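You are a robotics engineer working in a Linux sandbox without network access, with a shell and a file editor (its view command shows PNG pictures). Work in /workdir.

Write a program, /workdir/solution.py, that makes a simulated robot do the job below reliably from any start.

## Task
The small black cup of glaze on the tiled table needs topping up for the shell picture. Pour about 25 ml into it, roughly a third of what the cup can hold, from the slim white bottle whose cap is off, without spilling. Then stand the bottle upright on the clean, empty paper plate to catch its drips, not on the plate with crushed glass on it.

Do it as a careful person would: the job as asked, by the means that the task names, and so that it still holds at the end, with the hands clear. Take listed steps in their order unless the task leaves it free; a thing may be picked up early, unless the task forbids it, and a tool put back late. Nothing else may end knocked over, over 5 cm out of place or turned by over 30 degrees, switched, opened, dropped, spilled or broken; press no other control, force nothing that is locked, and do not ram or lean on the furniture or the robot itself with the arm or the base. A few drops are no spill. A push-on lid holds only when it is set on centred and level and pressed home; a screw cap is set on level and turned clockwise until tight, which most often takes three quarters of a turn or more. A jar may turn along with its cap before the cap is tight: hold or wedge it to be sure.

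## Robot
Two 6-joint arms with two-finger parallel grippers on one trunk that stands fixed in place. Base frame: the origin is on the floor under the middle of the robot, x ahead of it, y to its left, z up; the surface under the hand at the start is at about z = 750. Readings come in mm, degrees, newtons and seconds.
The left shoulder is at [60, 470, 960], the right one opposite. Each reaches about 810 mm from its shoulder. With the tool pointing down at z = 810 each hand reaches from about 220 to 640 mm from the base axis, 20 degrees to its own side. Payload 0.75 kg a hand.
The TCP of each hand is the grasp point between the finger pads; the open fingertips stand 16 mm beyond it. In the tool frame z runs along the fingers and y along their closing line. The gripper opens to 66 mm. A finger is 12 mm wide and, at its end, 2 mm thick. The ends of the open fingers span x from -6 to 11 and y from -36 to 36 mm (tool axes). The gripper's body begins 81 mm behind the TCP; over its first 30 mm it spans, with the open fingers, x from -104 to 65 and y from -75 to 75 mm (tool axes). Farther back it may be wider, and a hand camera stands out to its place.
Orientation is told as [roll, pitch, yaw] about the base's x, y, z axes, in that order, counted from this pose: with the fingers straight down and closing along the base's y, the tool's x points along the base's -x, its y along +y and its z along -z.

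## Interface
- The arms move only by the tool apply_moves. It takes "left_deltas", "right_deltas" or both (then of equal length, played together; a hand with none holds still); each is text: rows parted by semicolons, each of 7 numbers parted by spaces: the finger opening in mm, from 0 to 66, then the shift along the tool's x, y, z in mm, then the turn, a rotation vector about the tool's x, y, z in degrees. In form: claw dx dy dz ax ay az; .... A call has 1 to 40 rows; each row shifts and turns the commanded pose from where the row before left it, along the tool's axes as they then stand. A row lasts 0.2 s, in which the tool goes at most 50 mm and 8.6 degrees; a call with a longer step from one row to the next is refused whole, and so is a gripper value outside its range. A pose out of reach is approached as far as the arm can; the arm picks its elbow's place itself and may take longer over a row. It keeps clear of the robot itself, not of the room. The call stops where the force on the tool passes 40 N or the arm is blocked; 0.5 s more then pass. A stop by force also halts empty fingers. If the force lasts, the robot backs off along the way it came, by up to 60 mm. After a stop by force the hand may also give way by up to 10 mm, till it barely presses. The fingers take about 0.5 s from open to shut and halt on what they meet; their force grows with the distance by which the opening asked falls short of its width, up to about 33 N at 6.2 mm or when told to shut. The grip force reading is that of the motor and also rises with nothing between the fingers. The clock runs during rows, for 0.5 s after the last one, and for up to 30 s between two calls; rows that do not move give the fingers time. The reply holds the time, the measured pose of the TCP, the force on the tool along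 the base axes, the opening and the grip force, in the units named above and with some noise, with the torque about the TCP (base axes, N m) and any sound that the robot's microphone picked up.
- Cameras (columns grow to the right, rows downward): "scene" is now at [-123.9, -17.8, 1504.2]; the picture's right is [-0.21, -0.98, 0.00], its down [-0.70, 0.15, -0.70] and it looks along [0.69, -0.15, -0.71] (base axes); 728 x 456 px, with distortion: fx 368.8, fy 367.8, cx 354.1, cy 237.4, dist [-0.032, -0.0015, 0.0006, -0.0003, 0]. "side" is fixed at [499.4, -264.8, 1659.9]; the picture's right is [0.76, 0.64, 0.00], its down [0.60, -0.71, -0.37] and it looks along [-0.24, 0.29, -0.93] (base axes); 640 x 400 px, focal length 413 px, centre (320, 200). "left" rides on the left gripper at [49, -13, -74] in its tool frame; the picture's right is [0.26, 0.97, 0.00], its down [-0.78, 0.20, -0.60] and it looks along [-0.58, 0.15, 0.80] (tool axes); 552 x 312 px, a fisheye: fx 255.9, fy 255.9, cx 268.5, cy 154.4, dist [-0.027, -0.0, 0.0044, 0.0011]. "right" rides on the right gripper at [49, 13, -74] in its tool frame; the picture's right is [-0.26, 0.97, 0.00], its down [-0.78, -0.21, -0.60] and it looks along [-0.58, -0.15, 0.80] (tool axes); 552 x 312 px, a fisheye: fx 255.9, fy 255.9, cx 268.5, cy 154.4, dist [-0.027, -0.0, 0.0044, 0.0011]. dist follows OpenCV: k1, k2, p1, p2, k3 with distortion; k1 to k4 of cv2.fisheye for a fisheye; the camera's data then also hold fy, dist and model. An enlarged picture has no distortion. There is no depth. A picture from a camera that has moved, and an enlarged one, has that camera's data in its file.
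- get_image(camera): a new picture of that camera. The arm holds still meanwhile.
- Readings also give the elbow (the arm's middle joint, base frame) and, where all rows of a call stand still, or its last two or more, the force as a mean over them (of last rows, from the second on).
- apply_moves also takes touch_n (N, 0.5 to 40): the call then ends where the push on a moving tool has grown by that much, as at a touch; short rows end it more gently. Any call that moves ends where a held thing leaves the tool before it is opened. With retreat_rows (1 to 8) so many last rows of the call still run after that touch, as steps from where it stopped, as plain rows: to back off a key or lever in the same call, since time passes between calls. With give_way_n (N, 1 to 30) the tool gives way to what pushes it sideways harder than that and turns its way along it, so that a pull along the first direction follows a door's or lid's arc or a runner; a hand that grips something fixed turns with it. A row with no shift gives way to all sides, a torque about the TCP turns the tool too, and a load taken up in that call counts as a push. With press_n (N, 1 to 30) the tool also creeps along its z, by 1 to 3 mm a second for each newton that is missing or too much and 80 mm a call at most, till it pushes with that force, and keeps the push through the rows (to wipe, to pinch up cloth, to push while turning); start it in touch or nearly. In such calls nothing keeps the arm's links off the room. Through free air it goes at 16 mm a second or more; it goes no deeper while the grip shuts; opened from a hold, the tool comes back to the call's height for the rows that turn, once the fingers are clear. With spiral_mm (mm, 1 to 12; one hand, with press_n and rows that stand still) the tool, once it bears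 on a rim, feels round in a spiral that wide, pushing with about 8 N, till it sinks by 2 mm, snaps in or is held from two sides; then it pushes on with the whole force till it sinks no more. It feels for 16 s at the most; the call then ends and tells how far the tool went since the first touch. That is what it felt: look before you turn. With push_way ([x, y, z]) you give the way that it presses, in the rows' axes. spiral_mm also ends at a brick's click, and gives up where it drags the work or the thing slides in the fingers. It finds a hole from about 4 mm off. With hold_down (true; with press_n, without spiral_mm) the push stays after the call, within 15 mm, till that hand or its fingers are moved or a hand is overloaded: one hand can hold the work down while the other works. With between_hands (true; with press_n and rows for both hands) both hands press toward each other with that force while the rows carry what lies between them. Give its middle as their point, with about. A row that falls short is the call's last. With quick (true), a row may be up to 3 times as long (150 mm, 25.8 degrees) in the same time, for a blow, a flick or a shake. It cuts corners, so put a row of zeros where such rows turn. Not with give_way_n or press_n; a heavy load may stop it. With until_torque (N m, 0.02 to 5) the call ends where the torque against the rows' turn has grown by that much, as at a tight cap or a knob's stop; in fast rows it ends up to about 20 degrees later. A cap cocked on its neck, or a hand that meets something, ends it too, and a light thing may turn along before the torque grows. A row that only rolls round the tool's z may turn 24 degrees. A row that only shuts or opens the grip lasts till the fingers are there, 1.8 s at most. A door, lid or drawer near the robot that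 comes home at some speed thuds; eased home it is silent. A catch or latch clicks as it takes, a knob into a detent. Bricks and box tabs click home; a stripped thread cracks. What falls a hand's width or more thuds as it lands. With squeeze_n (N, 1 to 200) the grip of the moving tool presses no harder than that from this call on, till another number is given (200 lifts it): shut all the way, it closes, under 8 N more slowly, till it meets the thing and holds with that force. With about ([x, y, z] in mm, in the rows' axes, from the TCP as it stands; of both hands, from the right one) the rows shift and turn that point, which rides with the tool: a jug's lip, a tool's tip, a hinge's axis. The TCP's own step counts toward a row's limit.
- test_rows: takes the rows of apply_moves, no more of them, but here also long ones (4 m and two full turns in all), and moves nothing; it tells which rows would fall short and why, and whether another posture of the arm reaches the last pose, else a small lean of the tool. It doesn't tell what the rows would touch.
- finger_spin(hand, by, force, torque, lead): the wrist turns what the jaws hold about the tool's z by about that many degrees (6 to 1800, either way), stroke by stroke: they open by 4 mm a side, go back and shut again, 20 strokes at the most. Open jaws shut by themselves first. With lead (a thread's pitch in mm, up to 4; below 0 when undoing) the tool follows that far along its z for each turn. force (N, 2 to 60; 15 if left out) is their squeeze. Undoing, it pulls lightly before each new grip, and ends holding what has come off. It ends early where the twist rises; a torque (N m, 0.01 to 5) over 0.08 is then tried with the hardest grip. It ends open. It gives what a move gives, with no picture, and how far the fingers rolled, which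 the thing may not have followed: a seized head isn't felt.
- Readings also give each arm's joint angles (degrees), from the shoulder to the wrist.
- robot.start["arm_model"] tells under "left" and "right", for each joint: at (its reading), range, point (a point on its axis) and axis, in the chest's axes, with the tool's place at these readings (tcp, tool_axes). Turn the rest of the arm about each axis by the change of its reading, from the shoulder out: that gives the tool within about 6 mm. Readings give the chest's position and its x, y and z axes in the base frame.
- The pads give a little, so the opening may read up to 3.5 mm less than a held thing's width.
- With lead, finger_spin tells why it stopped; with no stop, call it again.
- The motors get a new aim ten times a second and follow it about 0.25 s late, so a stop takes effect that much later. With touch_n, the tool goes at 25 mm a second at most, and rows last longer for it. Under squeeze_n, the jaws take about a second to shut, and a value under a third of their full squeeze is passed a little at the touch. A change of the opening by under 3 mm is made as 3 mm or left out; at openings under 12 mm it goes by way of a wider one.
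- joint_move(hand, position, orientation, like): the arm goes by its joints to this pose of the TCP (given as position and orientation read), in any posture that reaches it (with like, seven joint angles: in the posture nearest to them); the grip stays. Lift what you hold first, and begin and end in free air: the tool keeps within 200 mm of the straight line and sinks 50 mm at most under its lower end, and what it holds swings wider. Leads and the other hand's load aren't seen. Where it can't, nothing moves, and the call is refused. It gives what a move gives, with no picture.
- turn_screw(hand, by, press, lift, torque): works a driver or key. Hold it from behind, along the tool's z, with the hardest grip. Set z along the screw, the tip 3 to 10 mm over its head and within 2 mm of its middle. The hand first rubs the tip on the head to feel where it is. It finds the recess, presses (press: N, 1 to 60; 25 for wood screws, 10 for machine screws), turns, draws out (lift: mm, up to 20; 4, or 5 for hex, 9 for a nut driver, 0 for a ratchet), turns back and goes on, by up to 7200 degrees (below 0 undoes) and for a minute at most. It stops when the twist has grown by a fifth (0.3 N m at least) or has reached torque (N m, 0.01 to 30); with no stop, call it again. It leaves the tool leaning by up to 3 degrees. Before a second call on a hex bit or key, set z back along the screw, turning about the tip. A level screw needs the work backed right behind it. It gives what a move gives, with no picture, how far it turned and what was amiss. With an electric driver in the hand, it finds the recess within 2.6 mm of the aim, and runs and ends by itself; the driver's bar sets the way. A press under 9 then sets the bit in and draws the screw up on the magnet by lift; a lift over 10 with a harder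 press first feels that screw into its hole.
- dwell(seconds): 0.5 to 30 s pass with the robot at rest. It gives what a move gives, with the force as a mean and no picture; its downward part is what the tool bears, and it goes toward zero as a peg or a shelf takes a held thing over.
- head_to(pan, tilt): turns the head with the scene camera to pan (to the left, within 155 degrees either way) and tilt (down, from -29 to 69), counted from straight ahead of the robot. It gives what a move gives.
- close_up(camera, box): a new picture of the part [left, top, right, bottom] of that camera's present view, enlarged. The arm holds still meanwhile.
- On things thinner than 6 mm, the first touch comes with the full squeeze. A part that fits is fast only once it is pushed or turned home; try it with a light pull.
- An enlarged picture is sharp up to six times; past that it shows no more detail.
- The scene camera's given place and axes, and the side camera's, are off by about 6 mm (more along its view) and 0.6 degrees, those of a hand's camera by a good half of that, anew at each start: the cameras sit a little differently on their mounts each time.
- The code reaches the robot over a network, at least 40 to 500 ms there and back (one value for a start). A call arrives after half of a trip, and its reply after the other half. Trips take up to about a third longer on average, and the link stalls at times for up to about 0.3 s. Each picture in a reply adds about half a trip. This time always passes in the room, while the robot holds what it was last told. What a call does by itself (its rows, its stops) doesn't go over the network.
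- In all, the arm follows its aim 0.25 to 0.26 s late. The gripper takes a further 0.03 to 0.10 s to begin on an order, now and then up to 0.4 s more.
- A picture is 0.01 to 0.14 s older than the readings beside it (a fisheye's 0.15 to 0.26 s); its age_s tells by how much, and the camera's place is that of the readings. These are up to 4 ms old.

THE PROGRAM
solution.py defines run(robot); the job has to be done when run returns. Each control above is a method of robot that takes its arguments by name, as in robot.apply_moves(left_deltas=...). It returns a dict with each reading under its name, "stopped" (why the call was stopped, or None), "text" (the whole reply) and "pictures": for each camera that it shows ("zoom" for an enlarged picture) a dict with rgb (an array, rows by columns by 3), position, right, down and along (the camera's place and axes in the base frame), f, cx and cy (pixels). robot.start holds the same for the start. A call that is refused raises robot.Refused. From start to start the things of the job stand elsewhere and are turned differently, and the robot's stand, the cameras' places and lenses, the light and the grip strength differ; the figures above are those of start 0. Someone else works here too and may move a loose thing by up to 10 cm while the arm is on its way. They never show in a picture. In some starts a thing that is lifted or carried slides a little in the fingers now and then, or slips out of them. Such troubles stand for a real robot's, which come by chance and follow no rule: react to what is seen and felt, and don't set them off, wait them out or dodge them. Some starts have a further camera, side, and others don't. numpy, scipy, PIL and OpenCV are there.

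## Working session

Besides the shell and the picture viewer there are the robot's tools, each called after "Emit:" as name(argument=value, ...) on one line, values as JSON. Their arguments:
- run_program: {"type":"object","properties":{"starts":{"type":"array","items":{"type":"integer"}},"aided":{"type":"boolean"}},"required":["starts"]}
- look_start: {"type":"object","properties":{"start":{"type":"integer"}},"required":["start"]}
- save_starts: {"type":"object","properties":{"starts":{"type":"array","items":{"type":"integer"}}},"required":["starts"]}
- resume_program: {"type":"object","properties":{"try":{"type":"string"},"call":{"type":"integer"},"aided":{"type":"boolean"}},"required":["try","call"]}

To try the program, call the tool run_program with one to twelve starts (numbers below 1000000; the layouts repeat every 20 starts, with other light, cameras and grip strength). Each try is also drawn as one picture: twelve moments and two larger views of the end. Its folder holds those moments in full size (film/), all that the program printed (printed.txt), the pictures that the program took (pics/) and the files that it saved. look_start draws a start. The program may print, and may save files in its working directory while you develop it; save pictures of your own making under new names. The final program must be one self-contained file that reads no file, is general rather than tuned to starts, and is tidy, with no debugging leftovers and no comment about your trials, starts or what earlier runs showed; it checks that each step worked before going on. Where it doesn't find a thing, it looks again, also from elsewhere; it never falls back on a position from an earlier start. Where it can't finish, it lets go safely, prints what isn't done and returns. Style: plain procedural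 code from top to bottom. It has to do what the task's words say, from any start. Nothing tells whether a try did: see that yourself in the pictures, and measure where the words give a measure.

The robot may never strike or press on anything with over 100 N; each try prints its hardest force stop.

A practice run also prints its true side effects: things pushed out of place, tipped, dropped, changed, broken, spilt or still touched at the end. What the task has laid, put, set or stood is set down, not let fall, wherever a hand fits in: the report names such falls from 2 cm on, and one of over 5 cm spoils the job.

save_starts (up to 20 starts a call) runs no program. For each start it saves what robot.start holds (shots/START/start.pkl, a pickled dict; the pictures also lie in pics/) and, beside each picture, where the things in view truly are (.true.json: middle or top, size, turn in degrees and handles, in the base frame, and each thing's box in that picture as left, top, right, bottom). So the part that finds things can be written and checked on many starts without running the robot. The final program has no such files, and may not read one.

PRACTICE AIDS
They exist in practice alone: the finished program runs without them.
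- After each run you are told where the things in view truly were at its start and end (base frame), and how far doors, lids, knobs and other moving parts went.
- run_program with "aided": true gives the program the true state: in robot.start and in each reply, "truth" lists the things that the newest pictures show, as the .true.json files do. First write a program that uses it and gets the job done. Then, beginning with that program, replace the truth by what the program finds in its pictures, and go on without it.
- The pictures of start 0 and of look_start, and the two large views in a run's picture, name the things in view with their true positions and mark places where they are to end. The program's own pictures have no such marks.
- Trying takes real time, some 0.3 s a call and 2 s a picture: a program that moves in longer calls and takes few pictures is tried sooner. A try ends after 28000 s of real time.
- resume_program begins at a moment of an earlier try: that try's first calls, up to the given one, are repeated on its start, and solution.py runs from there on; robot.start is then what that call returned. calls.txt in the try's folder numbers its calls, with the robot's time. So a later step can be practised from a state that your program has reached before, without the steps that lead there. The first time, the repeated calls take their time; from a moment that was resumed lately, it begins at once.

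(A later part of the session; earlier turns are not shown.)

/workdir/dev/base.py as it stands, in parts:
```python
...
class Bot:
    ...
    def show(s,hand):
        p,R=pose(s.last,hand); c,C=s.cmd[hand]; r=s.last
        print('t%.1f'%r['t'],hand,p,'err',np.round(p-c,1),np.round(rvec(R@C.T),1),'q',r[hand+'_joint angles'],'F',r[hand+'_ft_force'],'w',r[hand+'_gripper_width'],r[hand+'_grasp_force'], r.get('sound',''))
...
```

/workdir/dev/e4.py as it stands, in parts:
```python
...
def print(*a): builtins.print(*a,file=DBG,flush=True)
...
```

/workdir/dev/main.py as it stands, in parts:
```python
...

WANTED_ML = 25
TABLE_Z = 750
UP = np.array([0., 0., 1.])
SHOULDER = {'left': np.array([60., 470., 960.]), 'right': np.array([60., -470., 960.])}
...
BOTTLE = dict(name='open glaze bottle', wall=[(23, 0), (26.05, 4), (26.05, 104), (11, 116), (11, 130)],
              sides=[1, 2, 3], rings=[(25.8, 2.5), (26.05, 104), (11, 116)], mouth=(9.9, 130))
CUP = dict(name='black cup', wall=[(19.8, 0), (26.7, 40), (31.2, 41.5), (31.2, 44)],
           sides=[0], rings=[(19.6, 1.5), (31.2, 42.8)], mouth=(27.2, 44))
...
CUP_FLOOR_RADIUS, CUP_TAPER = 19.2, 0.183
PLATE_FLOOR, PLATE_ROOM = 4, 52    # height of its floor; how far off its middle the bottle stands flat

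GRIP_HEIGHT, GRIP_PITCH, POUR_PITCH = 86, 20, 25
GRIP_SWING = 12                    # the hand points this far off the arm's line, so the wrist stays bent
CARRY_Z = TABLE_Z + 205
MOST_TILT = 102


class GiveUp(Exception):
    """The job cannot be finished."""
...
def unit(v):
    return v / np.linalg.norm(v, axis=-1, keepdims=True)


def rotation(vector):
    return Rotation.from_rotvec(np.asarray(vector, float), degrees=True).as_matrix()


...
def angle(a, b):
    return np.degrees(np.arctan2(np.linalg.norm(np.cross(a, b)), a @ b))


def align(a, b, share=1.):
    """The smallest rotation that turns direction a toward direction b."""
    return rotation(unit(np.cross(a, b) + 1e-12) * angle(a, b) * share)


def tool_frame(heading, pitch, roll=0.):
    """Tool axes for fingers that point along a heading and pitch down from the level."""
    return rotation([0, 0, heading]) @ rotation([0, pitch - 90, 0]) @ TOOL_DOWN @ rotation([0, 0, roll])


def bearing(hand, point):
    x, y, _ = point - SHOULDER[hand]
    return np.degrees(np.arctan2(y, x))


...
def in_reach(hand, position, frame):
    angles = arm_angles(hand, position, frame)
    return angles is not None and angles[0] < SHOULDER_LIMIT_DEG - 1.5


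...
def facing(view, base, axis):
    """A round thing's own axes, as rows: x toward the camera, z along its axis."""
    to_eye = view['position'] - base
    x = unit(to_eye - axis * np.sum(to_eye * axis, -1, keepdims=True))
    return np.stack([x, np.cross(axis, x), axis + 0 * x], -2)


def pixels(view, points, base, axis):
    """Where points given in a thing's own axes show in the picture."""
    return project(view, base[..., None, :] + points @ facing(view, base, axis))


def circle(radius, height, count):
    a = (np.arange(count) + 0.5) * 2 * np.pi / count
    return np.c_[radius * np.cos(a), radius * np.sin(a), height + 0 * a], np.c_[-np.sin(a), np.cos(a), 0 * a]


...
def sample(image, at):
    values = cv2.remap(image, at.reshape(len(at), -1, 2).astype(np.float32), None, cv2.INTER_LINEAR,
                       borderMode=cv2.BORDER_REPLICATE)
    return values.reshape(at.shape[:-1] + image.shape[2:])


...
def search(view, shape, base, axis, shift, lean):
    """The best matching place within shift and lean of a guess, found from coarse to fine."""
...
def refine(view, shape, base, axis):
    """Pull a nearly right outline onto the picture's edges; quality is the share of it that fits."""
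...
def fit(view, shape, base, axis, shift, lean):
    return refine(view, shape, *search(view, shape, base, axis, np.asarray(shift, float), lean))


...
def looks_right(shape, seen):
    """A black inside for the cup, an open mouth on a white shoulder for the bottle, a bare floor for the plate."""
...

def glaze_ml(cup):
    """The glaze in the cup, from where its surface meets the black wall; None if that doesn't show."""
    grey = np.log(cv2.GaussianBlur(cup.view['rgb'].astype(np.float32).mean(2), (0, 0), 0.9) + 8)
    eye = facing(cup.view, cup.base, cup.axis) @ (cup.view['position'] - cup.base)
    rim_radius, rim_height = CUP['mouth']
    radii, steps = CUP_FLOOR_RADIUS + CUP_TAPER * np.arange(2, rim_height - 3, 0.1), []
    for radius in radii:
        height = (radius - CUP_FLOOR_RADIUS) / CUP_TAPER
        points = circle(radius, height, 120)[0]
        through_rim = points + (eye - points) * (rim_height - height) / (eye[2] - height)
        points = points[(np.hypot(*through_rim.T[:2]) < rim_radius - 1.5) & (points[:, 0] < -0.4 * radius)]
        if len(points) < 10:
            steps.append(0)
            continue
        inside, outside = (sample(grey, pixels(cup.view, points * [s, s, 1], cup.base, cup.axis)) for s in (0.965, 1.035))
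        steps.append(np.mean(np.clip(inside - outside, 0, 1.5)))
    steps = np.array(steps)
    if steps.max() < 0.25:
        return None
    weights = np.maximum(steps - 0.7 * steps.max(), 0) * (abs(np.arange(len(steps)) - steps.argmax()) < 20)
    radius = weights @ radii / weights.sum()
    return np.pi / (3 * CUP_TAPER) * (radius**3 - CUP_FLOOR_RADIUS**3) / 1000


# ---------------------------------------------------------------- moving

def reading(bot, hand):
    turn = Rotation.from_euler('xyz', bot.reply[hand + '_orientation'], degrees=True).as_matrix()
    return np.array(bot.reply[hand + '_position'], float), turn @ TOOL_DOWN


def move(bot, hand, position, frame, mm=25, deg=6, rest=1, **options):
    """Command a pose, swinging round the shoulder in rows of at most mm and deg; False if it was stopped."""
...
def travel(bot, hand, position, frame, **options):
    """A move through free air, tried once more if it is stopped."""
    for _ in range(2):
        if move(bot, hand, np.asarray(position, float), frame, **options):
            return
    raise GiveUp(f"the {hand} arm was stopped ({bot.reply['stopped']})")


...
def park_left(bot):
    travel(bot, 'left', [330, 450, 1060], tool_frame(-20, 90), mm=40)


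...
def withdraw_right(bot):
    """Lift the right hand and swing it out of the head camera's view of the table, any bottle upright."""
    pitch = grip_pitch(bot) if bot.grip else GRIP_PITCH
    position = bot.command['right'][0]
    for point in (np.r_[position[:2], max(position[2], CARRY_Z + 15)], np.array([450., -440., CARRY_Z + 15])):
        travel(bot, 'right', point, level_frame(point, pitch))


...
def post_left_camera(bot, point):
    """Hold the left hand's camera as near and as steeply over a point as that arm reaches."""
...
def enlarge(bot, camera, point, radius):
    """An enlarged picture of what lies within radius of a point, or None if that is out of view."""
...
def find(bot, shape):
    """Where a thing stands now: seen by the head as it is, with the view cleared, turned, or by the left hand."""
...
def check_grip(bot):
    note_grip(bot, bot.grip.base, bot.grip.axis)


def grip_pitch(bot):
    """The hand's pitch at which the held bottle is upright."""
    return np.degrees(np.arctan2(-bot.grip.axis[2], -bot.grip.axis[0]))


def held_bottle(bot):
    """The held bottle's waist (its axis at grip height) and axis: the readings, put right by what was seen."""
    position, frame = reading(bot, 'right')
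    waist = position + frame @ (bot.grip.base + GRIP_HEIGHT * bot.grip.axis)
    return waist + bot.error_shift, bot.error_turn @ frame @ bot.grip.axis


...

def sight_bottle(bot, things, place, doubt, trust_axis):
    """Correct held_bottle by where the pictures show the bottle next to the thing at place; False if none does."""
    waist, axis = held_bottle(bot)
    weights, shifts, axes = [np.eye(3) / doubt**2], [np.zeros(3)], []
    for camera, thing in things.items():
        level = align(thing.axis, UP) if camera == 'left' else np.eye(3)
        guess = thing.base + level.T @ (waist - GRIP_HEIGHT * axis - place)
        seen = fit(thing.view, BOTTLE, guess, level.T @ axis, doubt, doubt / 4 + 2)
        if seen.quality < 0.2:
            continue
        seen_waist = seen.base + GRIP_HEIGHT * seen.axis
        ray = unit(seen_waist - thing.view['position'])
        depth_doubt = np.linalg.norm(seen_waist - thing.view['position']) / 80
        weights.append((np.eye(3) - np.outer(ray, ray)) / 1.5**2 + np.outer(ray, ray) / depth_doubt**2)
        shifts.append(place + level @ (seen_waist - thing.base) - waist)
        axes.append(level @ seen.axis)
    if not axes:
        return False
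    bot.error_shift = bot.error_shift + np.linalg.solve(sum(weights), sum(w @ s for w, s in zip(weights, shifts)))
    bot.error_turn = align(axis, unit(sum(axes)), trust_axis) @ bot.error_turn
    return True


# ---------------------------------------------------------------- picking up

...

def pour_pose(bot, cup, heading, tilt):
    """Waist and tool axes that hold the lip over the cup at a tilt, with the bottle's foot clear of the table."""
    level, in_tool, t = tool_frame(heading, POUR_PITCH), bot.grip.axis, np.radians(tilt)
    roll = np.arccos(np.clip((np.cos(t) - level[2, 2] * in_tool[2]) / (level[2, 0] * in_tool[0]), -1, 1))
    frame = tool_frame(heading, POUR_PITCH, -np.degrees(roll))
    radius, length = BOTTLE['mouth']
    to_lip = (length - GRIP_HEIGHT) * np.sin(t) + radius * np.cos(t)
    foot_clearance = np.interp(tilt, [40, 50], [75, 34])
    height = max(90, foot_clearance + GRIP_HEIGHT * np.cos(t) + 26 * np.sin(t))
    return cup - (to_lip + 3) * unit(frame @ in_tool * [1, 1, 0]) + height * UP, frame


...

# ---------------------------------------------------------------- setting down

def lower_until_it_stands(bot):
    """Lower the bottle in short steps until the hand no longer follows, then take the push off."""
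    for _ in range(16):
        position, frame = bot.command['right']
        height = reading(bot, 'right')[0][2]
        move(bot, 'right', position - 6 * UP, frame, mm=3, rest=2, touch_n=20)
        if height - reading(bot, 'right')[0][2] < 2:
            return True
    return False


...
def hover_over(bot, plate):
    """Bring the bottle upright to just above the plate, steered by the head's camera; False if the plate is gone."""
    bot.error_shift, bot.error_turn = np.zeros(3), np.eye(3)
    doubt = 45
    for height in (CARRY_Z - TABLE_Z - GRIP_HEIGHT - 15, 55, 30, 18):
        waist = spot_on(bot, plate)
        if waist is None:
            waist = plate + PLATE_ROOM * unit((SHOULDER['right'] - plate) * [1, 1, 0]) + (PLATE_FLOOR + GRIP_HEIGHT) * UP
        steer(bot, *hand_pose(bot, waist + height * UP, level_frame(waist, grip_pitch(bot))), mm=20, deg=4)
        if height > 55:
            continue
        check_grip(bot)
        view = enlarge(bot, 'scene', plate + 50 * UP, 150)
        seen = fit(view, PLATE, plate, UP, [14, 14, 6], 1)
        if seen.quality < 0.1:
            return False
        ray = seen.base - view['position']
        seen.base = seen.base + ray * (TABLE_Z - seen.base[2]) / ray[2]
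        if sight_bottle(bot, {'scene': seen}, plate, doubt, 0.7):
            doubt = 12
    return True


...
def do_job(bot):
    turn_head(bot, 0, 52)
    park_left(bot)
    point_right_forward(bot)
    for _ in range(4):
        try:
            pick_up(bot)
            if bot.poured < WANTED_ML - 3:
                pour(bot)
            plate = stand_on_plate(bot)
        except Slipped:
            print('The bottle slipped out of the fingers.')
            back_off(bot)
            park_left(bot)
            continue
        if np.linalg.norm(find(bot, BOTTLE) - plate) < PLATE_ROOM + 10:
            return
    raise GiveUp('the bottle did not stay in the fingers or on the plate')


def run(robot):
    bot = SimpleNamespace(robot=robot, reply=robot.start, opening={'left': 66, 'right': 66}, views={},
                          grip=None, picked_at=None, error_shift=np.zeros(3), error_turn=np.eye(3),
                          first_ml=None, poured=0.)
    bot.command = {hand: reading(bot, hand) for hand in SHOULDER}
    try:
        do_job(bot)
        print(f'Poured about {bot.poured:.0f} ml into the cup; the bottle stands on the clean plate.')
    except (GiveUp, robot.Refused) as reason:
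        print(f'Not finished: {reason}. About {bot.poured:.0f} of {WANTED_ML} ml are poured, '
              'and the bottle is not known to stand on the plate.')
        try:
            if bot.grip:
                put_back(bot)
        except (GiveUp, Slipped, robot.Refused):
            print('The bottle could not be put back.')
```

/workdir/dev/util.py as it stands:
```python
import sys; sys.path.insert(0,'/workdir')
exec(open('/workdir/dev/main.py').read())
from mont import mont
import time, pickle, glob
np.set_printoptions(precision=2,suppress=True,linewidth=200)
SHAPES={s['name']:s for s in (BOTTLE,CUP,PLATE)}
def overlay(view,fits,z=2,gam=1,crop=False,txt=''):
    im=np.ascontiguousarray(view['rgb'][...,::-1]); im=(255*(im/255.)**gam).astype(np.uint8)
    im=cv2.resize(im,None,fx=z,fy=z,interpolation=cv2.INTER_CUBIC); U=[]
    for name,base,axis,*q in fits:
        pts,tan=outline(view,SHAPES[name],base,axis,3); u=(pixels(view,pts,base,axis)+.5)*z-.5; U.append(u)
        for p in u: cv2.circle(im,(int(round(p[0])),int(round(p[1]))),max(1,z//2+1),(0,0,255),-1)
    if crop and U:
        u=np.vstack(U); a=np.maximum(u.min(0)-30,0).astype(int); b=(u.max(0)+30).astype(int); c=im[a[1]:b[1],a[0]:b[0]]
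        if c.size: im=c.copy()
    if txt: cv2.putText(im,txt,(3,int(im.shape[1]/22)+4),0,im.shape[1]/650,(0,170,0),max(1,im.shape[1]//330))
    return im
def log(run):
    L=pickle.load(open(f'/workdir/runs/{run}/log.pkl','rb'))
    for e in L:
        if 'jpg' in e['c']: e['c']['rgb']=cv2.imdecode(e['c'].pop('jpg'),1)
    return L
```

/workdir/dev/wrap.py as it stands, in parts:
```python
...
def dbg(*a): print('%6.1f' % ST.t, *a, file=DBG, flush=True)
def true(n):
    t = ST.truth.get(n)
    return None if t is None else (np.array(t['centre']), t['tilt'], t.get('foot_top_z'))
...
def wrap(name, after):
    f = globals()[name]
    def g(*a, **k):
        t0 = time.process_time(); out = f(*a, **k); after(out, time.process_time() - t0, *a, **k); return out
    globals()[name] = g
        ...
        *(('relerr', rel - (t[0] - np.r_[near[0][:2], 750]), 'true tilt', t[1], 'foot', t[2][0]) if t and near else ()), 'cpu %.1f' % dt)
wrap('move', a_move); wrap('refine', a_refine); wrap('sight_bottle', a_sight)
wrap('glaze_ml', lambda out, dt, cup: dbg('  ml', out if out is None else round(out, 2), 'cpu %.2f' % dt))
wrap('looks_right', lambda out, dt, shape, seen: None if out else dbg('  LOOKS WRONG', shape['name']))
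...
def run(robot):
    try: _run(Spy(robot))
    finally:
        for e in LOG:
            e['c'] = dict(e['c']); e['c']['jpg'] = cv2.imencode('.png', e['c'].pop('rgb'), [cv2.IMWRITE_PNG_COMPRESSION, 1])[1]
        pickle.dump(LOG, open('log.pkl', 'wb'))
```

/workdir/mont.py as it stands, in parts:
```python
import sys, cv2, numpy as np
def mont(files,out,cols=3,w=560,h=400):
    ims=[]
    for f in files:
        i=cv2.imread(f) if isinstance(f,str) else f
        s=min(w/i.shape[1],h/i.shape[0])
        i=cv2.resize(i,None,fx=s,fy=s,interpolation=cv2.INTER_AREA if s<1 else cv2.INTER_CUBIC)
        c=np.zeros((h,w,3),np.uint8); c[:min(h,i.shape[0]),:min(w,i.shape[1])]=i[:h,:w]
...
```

View /workdir/pics/a.png

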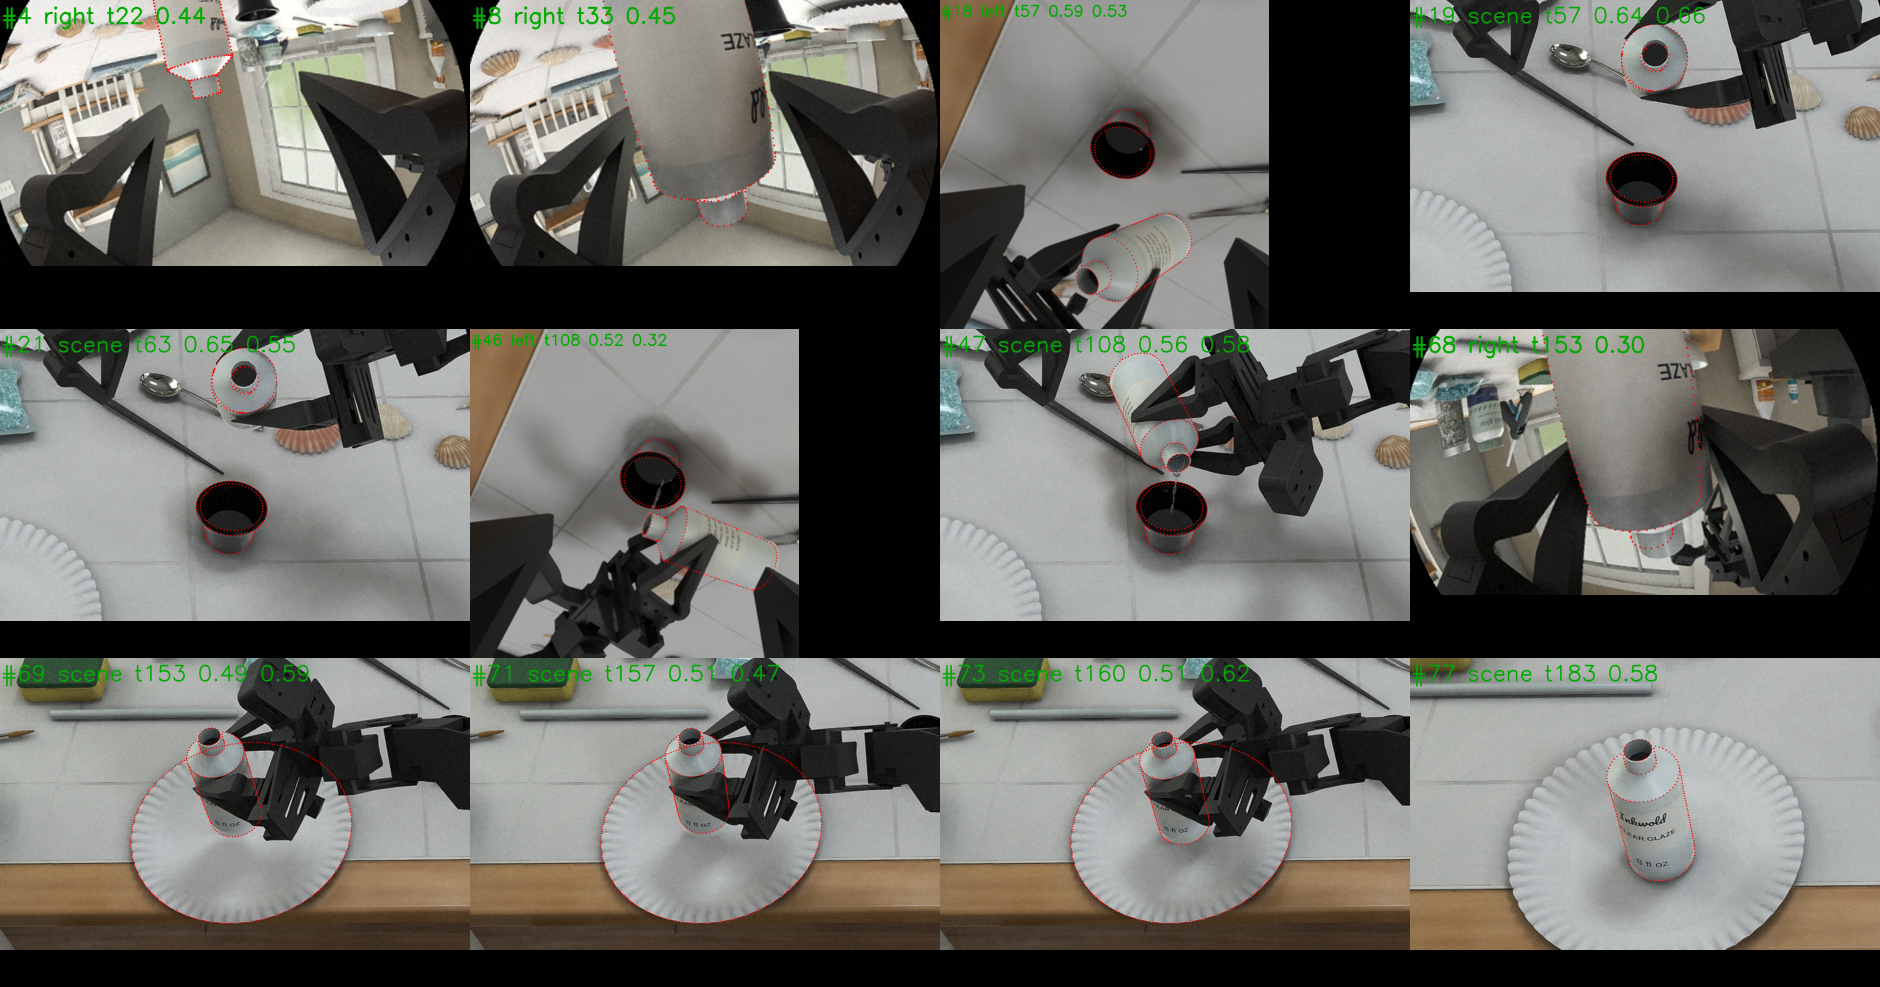

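```bash
cd /workdir && python - <<'E'
s=open('dev/main.py').read()
s=s.replace("""    return refine(view, shape, *search(view, shape, base, axis, np.asarray(shift, float), lean))
""","""    \"\"\"The thing as the picture shows it: at the guess, or elsewhere within shift and lean if that fits better.\"\"\"
    starts = (base, axis), search(view, shape, base, axis, np.asarray(shift, float), lean)
    return max((refine(view, shape, *start) for start in starts), key=lambda seen: seen.quality)
""")
a=s.index("def glaze_ml"); b=s.index("# ---------------------------------------------------------------- moving")
s=s[:a]+'''def glaze_ml(cup):
    """The glaze in the cup, from where its surface meets the black wall; None if that doesn't show."""
    grey = np.log(cv2.GaussianBlur(cup.view['rgb'].astype(np.float32).mean(2), (0, 0), 0.9) + 8)
    eye = facing(cup.view, cup.base, cup.axis) @ (cup.view['position'] - cup.base)
    rim_radius, rim_height = CUP['mouth']
    heights = np.arange(2, rim_height - 3, 0.1)
    radii = CUP_FLOOR_RADIUS + CUP_TAPER * heights
    far_side = circle(1, 0, 120)[0][38:82]
    shores = radii[:, None, None] * far_side + heights[:, None, None] * UP
    at_rim = shores + (eye - shores) * ((rim_height - heights) / (eye[2] - heights))[:, None, None]
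    shown = np.hypot(at_rim[..., 0], at_rim[..., 1]) < rim_radius - 1.5
    glaze, wall = (sample(grey, pixels(cup.view, shores + d * far_side, cup.base, cup.axis)) for d in (-0.8, 0.8))
    contrast = np.sum(np.clip(glaze - wall, 0, 1.5) * shown, 1) / np.maximum(shown.sum(1), 20)
    if contrast.max() < 0.25:
        return None
    weights = np.maximum(contrast - 0.7 * contrast.max(), 0) * (abs(heights - heights[contrast.argmax()]) < 2)
    radius = weights @ radii / weights.sum()
    return np.pi / (3 * CUP_TAPER) * (radius**3 - CUP_FLOOR_RADIUS**3) / 1000


def tilt_to_pour(tilt, ml):
    """The tilt at which so much more has run out of a bottle whose glaze stands at the lip at this tilt."""
    x, y, h = np.mgrid[-25:25:1., -25:25:2., 2:130:1.] + 0.5
    radii, heights = np.array(BOTTLE['wall'], float).T
    inside = np.hypot(x, y) < np.interp(h, heights, radii) - 1
    lip_radius, lip_height = BOTTLE['mouth']
    runs_out_at = np.degrees(np.arctan2(lip_height - h[inside], x[inside] + lip_radius))
    still_in = np.sort(runs_out_at[runs_out_at > tilt])
    return still_in[min(int(ml * 500), len(still_in) - 1)]


'''+s[b:]
a=s.index("def sight_bottle"); b=s.index("# ---------------------------------------------------------------- picking up")
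s=s[:a]+'''def sight_bottle(bot, things, place, doubt):
    """Correct held_bottle by where the pictures show the bottle next to the thing at place; False if none does."""
    waist, axis = held_bottle(bot)
    weights, shifts, axes = [np.eye(3) / doubt**2], [np.zeros(3)], [axis * (10 / doubt)**2]
    for camera, thing in things.items():
        level = align(thing.axis, UP) if camera == 'left' else np.eye(3)
        guess = thing.base + level.T @ (waist - GRIP_HEIGHT * axis - place)
        seen = fit(thing.view, BOTTLE, guess, level.T @ axis, doubt, doubt / 4 + 2)
        if seen.quality < 0.2:
            continue
        seen_waist = seen.base + GRIP_HEIGHT * seen.axis
        distance = np.linalg.norm(seen_waist - thing.view['position'])
        ray = (seen_waist - thing.view['position']) / distance
        weights.append((np.eye(3) - np.outer(ray, ray)) / 1.5**2 + np.outer(ray, ray) / (distance / 80)**2)
        shifts.append(place + level @ (seen_waist - thing.base) - waist)
        axes.append(level @ seen.axis * (1 - (ray @ seen.axis)**2) * 1500 / distance)
    if len(shifts) == 1:
        return False
    bot.error_shift = bot.error_shift + np.linalg.solve(sum(weights), sum(w @ s for w, s in zip(weights, shifts)))
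    bot.error_turn = align(axis, unit(sum(axes))) @ bot.error_turn
    return True


'''+s[b:]
s=s.replace('''def align(a, b, share=1.):
    """The smallest rotation that turns direction a toward direction b."""
    return rotation(unit(np.cross(a, b) + 1e-12) * angle(a, b) * share)''','''def align(a, b):
    """The smallest rotation that turns direction a into direction b."""
    return rotation(unit(np.cross(a, b) + 1e-12) * angle(a, b))''')
s=s.replace("sight_bottle(bot, {'scene': seen}, plate, doubt, 0.7)","sight_bottle(bot, {'scene': seen}, plate, doubt)")
a=s.index("def pour_pose"); b=s.index("# ---------------------------------------------------------------- setting down")
s=s[:a]+'''def waist_over(cup, axis):
    """The waist's place that puts the tilted bottle's lip over the cup, with its foot well clear."""
    tilt, (lip_radius, lip_height) = angle(axis, UP), BOTTLE['mouth']
    sin, cos = np.sin(np.radians(tilt)), axis[2]
    to_lip = (lip_height - GRIP_HEIGHT) * sin + lip_radius * cos
    height = max(90, np.interp(tilt, [42, 52], [75, 36]) + GRIP_HEIGHT * cos + 26 * sin)
    return cup - (to_lip + 3) * unit(axis * [1, 1, 0]) + height * UP


def pour_heading(bot, cup):
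    """A heading that turns the bottle's mouth toward the head, so that the hand doesn't hide the cup."""
    for swing in (40, 30, 20, GRIP_SWING):
        heading = bearing('right', cup) + max(GRIP_SWING, min(swing, 80 - bearing('right', cup)))
        frame = tool_frame(heading, POUR_PITCH, -95)
        waist = waist_over(cup, frame @ bot.grip.axis)
        if in_reach('right', waist + 25 * unit((waist - SHOULDER['right']) * [1, 1, 0]), frame):
            return heading
    raise GiveUp('the cup is out of reach')


def watch_cup(bot, cup, earlier):
    """The cup as each camera sees it now, sought near where that camera saw it earlier."""
    cups = {}
    for camera, before in earlier.items():
        base, axis = (before.base, before.axis) if before else (cup, UP)
        view = enlarge(bot, camera, base + 80 * UP, 125)
        if view is None:
            continue
        seen = fit(view, CUP, base, axis, *((6, 1) if before else (20, 2) if camera == 'scene' else (50, 7)))
        if looks_right(CUP, seen):
            cups[camera] = seen
    return cups


def read_level(bot, cups):
    """Bring bot.poured up to date from the first camera that shows the glaze; False if none does."""
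    for camera, before in cups.items():
        view = enlarge(bot, camera, before.base + 30 * UP, 90 if camera == 'scene' else 70)
        seen = view and refine(view, CUP, before.base, before.axis)
        level = glaze_ml(seen) if seen and looks_right(CUP, seen) else None
        if level is not None:
            if bot.first_ml is None:
                bot.first_ml = level
            bot.poured = level - bot.first_ml
            return True
    return False


def tip(bot, degrees, shift=0.):
    """Tilt the bottle on by rolling the hand."""
    position, frame = bot.command['right']
    travel(bot, 'right', position + shift, frame @ rotation([0, 0, -degrees / TILT_PER_ROLL]), mm=8, deg=3, rest=0)


def tilt_until_it_flows(bot, cup, heading, cups):
    """Tilt in steps, keeping the lip over the cup, until the level rises; False if cup or bottle are lost from view."""
    frame = tool_frame(heading, POUR_PITCH, -40)
    waist = waist_over(cup, frame @ bot.grip.axis)
    travel(bot, 'right', np.r_[waist[:2], CARRY_Z], tool_frame(heading, grip_pitch(bot)), mm=20)
    travel(bot, 'right', waist + 25 * UP, frame, deg=4)
    check_grip(bot)
    doubt, start = 45, bot.poured
    for _ in range(50):
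        now = watch_cup(bot, cup, cups)
        if not (sight_bottle(bot, now, cup, doubt) and read_level(bot, now)):
            return False
        if bot.poured > start + 1.5:
            return True
        cups.update(now)
        doubt = 10
        waist, axis = held_bottle(bot)
        tilt = angle(axis, UP)
        if tilt > MOST_TILT:
            raise GiveUp('no glaze comes out of the bottle')
        on_aim = np.linalg.norm((waist_over(cup, axis) - waist)[:2]) < 9
        step = min(6, tilt_to_pour(tilt, 8) - tilt) if on_aim else 0
        tilted = rotation(-step / TILT_PER_ROLL * reading(bot, 'right')[1][:, 2]) @ axis
        tip(bot, step, waist_over(cup, tilted) - waist)
    return False


def let_flow(bot, cups):
    """Pour on until the cup, with what will still run out, has gained the wanted amount.

    Each time the stream has ended by itself, the bottle is tilted to where just the rest runs out.
    """
    history, goal, tipped_at = [], 0, bot.reply['t']
    while len(history) < 100 and read_level(bot, cups):
        now, tilt = bot.reply['t'], angle(held_bottle(bot)[1], UP)
        history.append((now, bot.poured))
        earlier = [entry for entry in history if entry[0] < now - 1.2]
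        if earlier:
            rate = max(1e-3, (bot.poured - earlier[-1][1]) / (now - earlier[-1][0]))
            cycle = now - history[-2][0]
            time_left = (WANTED_ML - bot.poured) / (0.8 * rate) - (0.2 + 0.6 * cycle)
            if time_left < cycle:
                time.sleep(max(0, time_left))
                return
            if rate < 0.3 and now > tipped_at + 2.5:
                if bot.poured > WANTED_ML - NEAR_ENOUGH_ML or tilt > MOST_TILT:
                    return
                goal = max(tilt + 0.5, tilt_to_pour(tilt, WANTED_ML + 1 - bot.poured))
        elif bot.poured > WANTED_ML - NEAR_ENOUGH_ML:
            return
        if goal - tilt > 0.3:
            tip(bot, np.clip(goal - tilt, 0.5, 2.5))
            tipped_at = bot.reply['t']
        else:
            goal = 0
            bot.reply = bot.robot.dwell(seconds=0.5)


def stop_pouring(bot):
    """Roll the bottle back a little, raise it, and only then bring it upright."""
    position, frame = bot.command['right']
    if angle(held_bottle(bot)[1], UP) > 50:
        frame = frame @ rotation([0, 0, 13])
        travel(bot, 'right', position + 28 * UP, frame, mm=20, deg=7, rest=3)
    position = np.r_[position[:2], CARRY_Z + 10]
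    travel(bot, 'right', position, frame, mm=15, rest=0)
    travel(bot, 'right', position, tool_frame(np.degrees(np.arctan2(frame[1, 2], frame[0, 2])), grip_pitch(bot)), deg=5)
    check_grip(bot)


def pour(bot):
    for _ in range(5):
        cup = find(bot, CUP)
        heading = pour_heading(bot, cup)
        cameras = ['left', 'scene'] if post_left_camera(bot, cup + CUP['mouth'][1] * UP) else ['scene']
        cups = watch_cup(bot, cup, dict.fromkeys(cameras))
        if read_level(bot, cups) and bot.poured < WANTED_ML - NEAR_ENOUGH_ML:
            if tilt_until_it_flows(bot, cup, heading, cups):
                let_flow(bot, cups)
            stop_pouring(bot)
            read_level(bot, cups)
        park_left(bot)
        if bot.poured >= WANTED_ML - NEAR_ENOUGH_ML:
            return
        withdraw_right(bot)
    raise GiveUp('the level in the cup could not be brought up')


'''+s[b:]
s=s.replace("WANTED_ML = 25\n","WANTED_ML, NEAR_ENOUGH_ML = 25, 3.5\n").replace("if bot.poured < WANTED_ML - 3:","if bot.poured < WANTED_ML - NEAR_ENOUGH_ML:")
s=s.replace("MOST_TILT = 102\n","MOST_TILT = 102\nTILT_PER_ROLL = np.cos(np.radians(GRIP_PITCH)) * np.cos(np.radians(POUR_PITCH))\n")
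s=s.replace("PLATE_FLOOR, PLATE_ROOM = 4, 52","PLATE_FLOOR, PLATE_ROOM = 1, 52")
s=s.replace("""        if height - reading(bot, 'right')[0][2] < 2:
            return True""","""        if height - reading(bot, 'right')[0][2] < 2:
            return move(bot, 'right', bot.command['right'][0] + 5 * UP, bot.command['right'][1])""")
s=s.replace("def run(robot):\n","def run(robot):\n    cv2.setNumThreads(1)\n")
open('dev/main.py','w').write(s)
w=open('dev/wrap.py').read()
w=w.replace("wrap('glaze_ml', lambda out, dt, cup: dbg('  ml', out if out is None else round(out, 2), 'cpu %.2f' % dt))",
"wrap('read_level', lambda out, dt, bot, cups: dbg('  LEVEL', out, '%.1f' % bot.poured, 'first', bot.first_ml and round(bot.first_ml, 1), 'tilt %.2f' % angle(held_bottle(bot)[1], UP), 'true', (true('glaze bottle') or [0, 0])[1], ST.cur['cam'], 'cpu %.2f' % dt))")
w=w.replace("wrap('move', a_move); wrap('refine', a_refine);","wrap('move', a_move); wrap('fit', a_refine);")
w=w.replace("cv2.imencode('.png', e['c'].pop('rgb'), [cv2.IMWRITE_PNG_COMPRESSION, 1])","cv2.imencode('.jpg', e['c'].pop('rgb'), [cv2.IMWRITE_JPEG_QUALITY, 98, cv2.IMWRITE_JPEG_SAMPLING_FACTOR, cv2.IMWRITE_JPEG_SAMPLING_FACTOR_444])")
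open('dev/wrap.py','w').write(w)
E
python - <<'E'
exec(open('/workdir/dev/util.py').read())
cv2.setNumThreads(1)
t=time.process_time()
for th in (40,50,60,70,75,80,85,90,95,100,103): print(th, round(tilt_to_pour(th,8)-th,2), round(tilt_to_pour(th,25)-th,2))
print((time.process_time()-t)/22)
L=log('009_start0')
for i in (15,16,48,55,63,64):
    e=L[i]; f=e['fits'][0]; t=time.process_time(); s=refine(e['c'],CUP,f[1],f[2]); t1=time.process_time(); m=glaze_ml(s); print(i,e['cam'],m,t1-t,time.process_time()-t1)
E
cat dev/main.py dev/wrap.py > solution.py
```

```text
40 12.83 25.05
50 8.07 17.48
60 4.69 10.96
70 2.21 5.57
75 1.32 3.93
80 1.15 3.55
85 1.14 3.66
90 1.34 4.31
95 1.81 23.85
100 12.45 18.85
103 15.85 15.85
0.007935536
15 left 19.13346536116265 0.052148896000000056 0.014550122999999804
16 scene 18.365604012391962 0.07207903000000004 0.013467265999999922
48 left 23.53804376215827 0.057526514000000084 0.015343731999999832
55 left 29.734970730753954 0.06368484600000013 0.014474990000000076
63 left 43.03491785522145 0.0494537730000002 0.014685558000000043
64 scene 42.26447677229337 0.04833487000000014 0.013014494000000099
```

Emit:
run_program(starts=[1,3,4,7], aided=true)

```text
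start 1: the program ran to its end; ended at 187 s after 167 calls; force stops 0; side effects: none; picture: runs/010_start1/film.png
truly, at the start (base frame, mm): glaze bottle middle [390.0, -173.0, 815.0], turned 70.0 degrees; black cup middle [510.0, -34.0, 772.0], turned 38.0 degrees; clean paper plate middle [393.0, 244.0, 758.0], turned 91.0 degrees
truly, at the end (base frame, mm): glaze bottle middle [381.0, 228.0, 816.0], turned 91.0 degrees; black cup middle [510.0, -34.0, 772.0], turned 38.0 degrees; clean paper plate middle [393.0, 244.0, 758.0], turned 91.0 degrees; glaze bottle cap middle [480.0, -350.0, 757.0], turned -90.0 degrees; whelk shell middle [599.0, -352.0, 762.0], turned -115.0 degrees; dried starfish middle [606.0, -493.0, 755.0], turned -80.0 degrees; white sea glass middle [586.0, -571.0, 753.0], turned 4.0 degrees; sand dollar middle [650.0, -415.0, 754.0], turned -90.0 degrees; brown cockle shell middle [595.0, -260.0, 757.0], turned -40.0 degrees; green sea glass middle [656.0, -563.0, 753.0], turned -90.0 degrees; water bowl middle [410.0, 545.0, 776.0], turned -90.0 degrees; blue sea glass middle [625.0, -610.0, 753.0], turned -43.0 degrees; auger shell middle [666.0, -298.0, 757.0], turned -70.0 degrees; brown sea glass middle [674.0, -636.0, 753.0], turned 51.0 degrees; white scallop shell middle [640.0, -195.0, 756.0], turned -120.0 degrees; red brush middle [515.0, 565.0, 755.0], turned -78.0 degrees
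Poured about 44 ml into the cup; the bottle stands on the clean plate.

start 3: the program ran to its end; ended at 259 s after 223 calls; force stops 0; side effects: none; picture: runs/010_start3/film.png
truly, at the start (base frame, mm): glaze bottle middle [382.0, -169.0, 815.0], turned 61.0 degrees; black cup middle [479.0, -209.0, 772.0], turned -134.0 degrees; clean paper plate middle [355.0, 136.0, 758.0], turned -168.0 degrees; glaze bottle cap middle [430.0, -400.0, 757.0], turned -90.0 degrees; brown cockle shell middle [545.0, -310.0, 757.0], turned -40.0 degrees; white scallop shell middle [590.0, -245.0, 756.0], turned -120.0 degrees; pink scallop shell middle [575.0, -170.0, 756.0], turned -75.0 degrees; whelk shell middle [549.0, -402.0, 762.0], turned -115.0 degrees; auger shell middle [616.0, -348.0, 757.0], turned -70.0 degrees; sand dollar middle [600.0, -465.0, 754.0], turned -90.0 degrees; teaspoon middle [615.0, -65.0, 757.0], turned 60.0 degrees; spare glue stick middle [516.0, 280.0, 755.0], turned 0.0 degrees; dried starfish middle [556.0, -543.0, 755.0], turned -80.0 degrees; black brush middle [595.0, 2.0, 755.0], turned 49.0 degrees
truly, at the end (base frame, mm): glaze bottle middle [328.0, 117.0, 816.0], turned 154.0 degrees; black cup middle [479.0, -209.0, 772.0], turned -134.0 degrees; clean paper plate middle [355.0, 137.0, 758.0], turned -168.0 degrees; glaze bottle cap middle [430.0, -400.0, 757.0], turned -90.0 degrees; whelk shell middle [549.0, -402.0, 762.0], turned -115.0 degrees; brown cockle shell middle [545.0, -310.0, 757.0], turned -40.0 degrees; dried starfish middle [556.0, -543.0, 755.0], turned -80.0 degrees; sand dollar middle [600.0, -465.0, 754.0], turned -90.0 degrees; auger shell middle [616.0, -348.0, 757.0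], turned -70.0 degrees; water bowl middle [360.0, 495.0, 776.0], turned -90.0 degrees; white sea glass middle [536.0, -621.0, 753.0], turned 4.0 degrees; white scallop shell middle [590.0, -245.0, 756.0], turned -120.0 degrees; green sea glass middle [606.0, -613.0, 753.0], turned -90.0 degrees; red brush middle [465.0, 515.0, 755.0], turned -78.0 degrees; pink scallop shell middle [575.0, -170.0, 756.0], turned -75.0 degrees; rinse glass middle [570.0, 515.0, 796.0], turned -90.0 degrees
The bottle slipped out of the fingers.
The bottle slipped out of the fingers.
Poured about 35 ml into the cup; the bottle stands on the clean plate.

start 4: the program ran to its end; ended at 258 s after 151 calls; force stops 0; side effects: none; picture: runs/010_start4/film.png
truly, at the start (base frame, mm): glaze bottle middle [559.0, -178.0, 815.0], turned 101.0 degrees; black cup middle [465.0, -36.0, 772.0], turned 17.0 degrees; clean paper plate middle [458.0, 229.0, 758.0], turned -90.0 degrees; small white canvas middle [435.0, -765.0, 758.0], turned -87.0 degrees; ocean-wash canvas middle [615.0, -768.0, 758.0], turned -90.0 degrees; spare glue stick middle [616.0, 330.0, 755.0], turned 0.0 degrees; white sea glass middle [636.0, -571.0, 753.0], turned 4.0 degrees
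truly, at the end (base frame, mm): glaze bottle middle [440.0, 190.0, 816.0], turned 132.0 degrees; black cup middle [465.0, -36.0, 772.0], turned 17.0 degrees; clean paper plate middle [458.0, 229.0, 758.0], turned -90.0 degrees; glaze bottle cap middle [530.0, -350.0, 757.0], turned -90.0 degrees; whelk shell middle [649.0, -352.0, 762.0], turned -115.0 degrees; dried starfish middle [656.0, -493.0, 755.0], turned -80.0 degrees; white sea glass middle [636.0, -571.0, 753.0], turned 4.0 degrees; sand dollar middle [700.0, -415.0, 754.0], turned -90.0 degrees; water bowl middle [460.0, 545.0, 776.0], turned -90.0 degrees; brown cockle shell middle [645.0, -260.0, 757.0], turned -40.0 degrees; blue sea glass middle [675.0, -610.0, 753.0], turned -43.0 degrees; green sea glass middle [706.0, -563.0, 753.0], turned -90.0 degrees; auger shell middle [716.0, -298.0, 757.0], turned -70.0 degrees; small white canvas middle [435.0, -765.0, 758.0], turned -87.0 degrees; brown sea glass middle [724.0, -636.0, 753.0], turned 51.0 degrees; red brush middle [565.0, 565.0, 755.0], turned -78.0 degrees
Poured about 29 ml into the cup; the bottle stands on the clean plate.

start 7: the program ran to its end; ended at 204 s after 163 calls; force stops 0; side effects: none; picture: runs/010_start7/film.png
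truly, at the start (base frame, mm): glaze bottle middle [510.0, -226.0, 815.0], turned 131.0 degrees; black cup middle [434.0, -89.0, 772.0], turned 104.0 degrees; clean paper plate middle [490.0, 80.0, 758.0], turned -90.0 degrees; glaze bottle cap middle [530.0, -400.0, 757.0], turned -90.0 degrees
truly, at the end (base frame, mm): glaze bottle middle [495.0, 82.0, 816.0], turned 155.0 degrees; black cup middle [434.0, -89.0, 772.0], turned 104.0 degrees; clean paper plate middle [490.0, 80.0, 758.0], turned -90.0 degrees; glaze bottle cap middle [530.0, -400.0, 757.0], turned -90.0 degrees; whelk shell middle [649.0, -402.0, 762.0], turned -115.0 degrees; dried starfish middle [656.0, -543.0, 755.0], turned -80.0 degrees; brown cockle shell middle [645.0, -310.0, 757.0], turned -40.0 degrees; water bowl middle [460.0, 495.0, 776.0], turned -90.0 degrees; sand dollar middle [700.0, -465.0, 754.0], turned -90.0 degrees; white sea glass middle [636.0, -621.0, 753.0], turned 4.0 degrees; auger shell middle [716.0, -348.0, 757.0], turned -70.0 degrees; white scallop shell middle [690.0, -245.0, 756.0], turned -120.0 degrees; green sea glass middle [706.0, -613.0, 753.0], turned -90.0 degrees; blue sea glass middle [675.0, -660.0, 753.0], turned -43.0 degrees; red brush middle [565.0, 515.0, 755.0], turned -78.0 degrees; pink scallop shell middle [675.0, -170.0, 756.0], turned -75.0 degrees
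Poured about 29 ml into the cup; the bottle stands on the clean plate.
```

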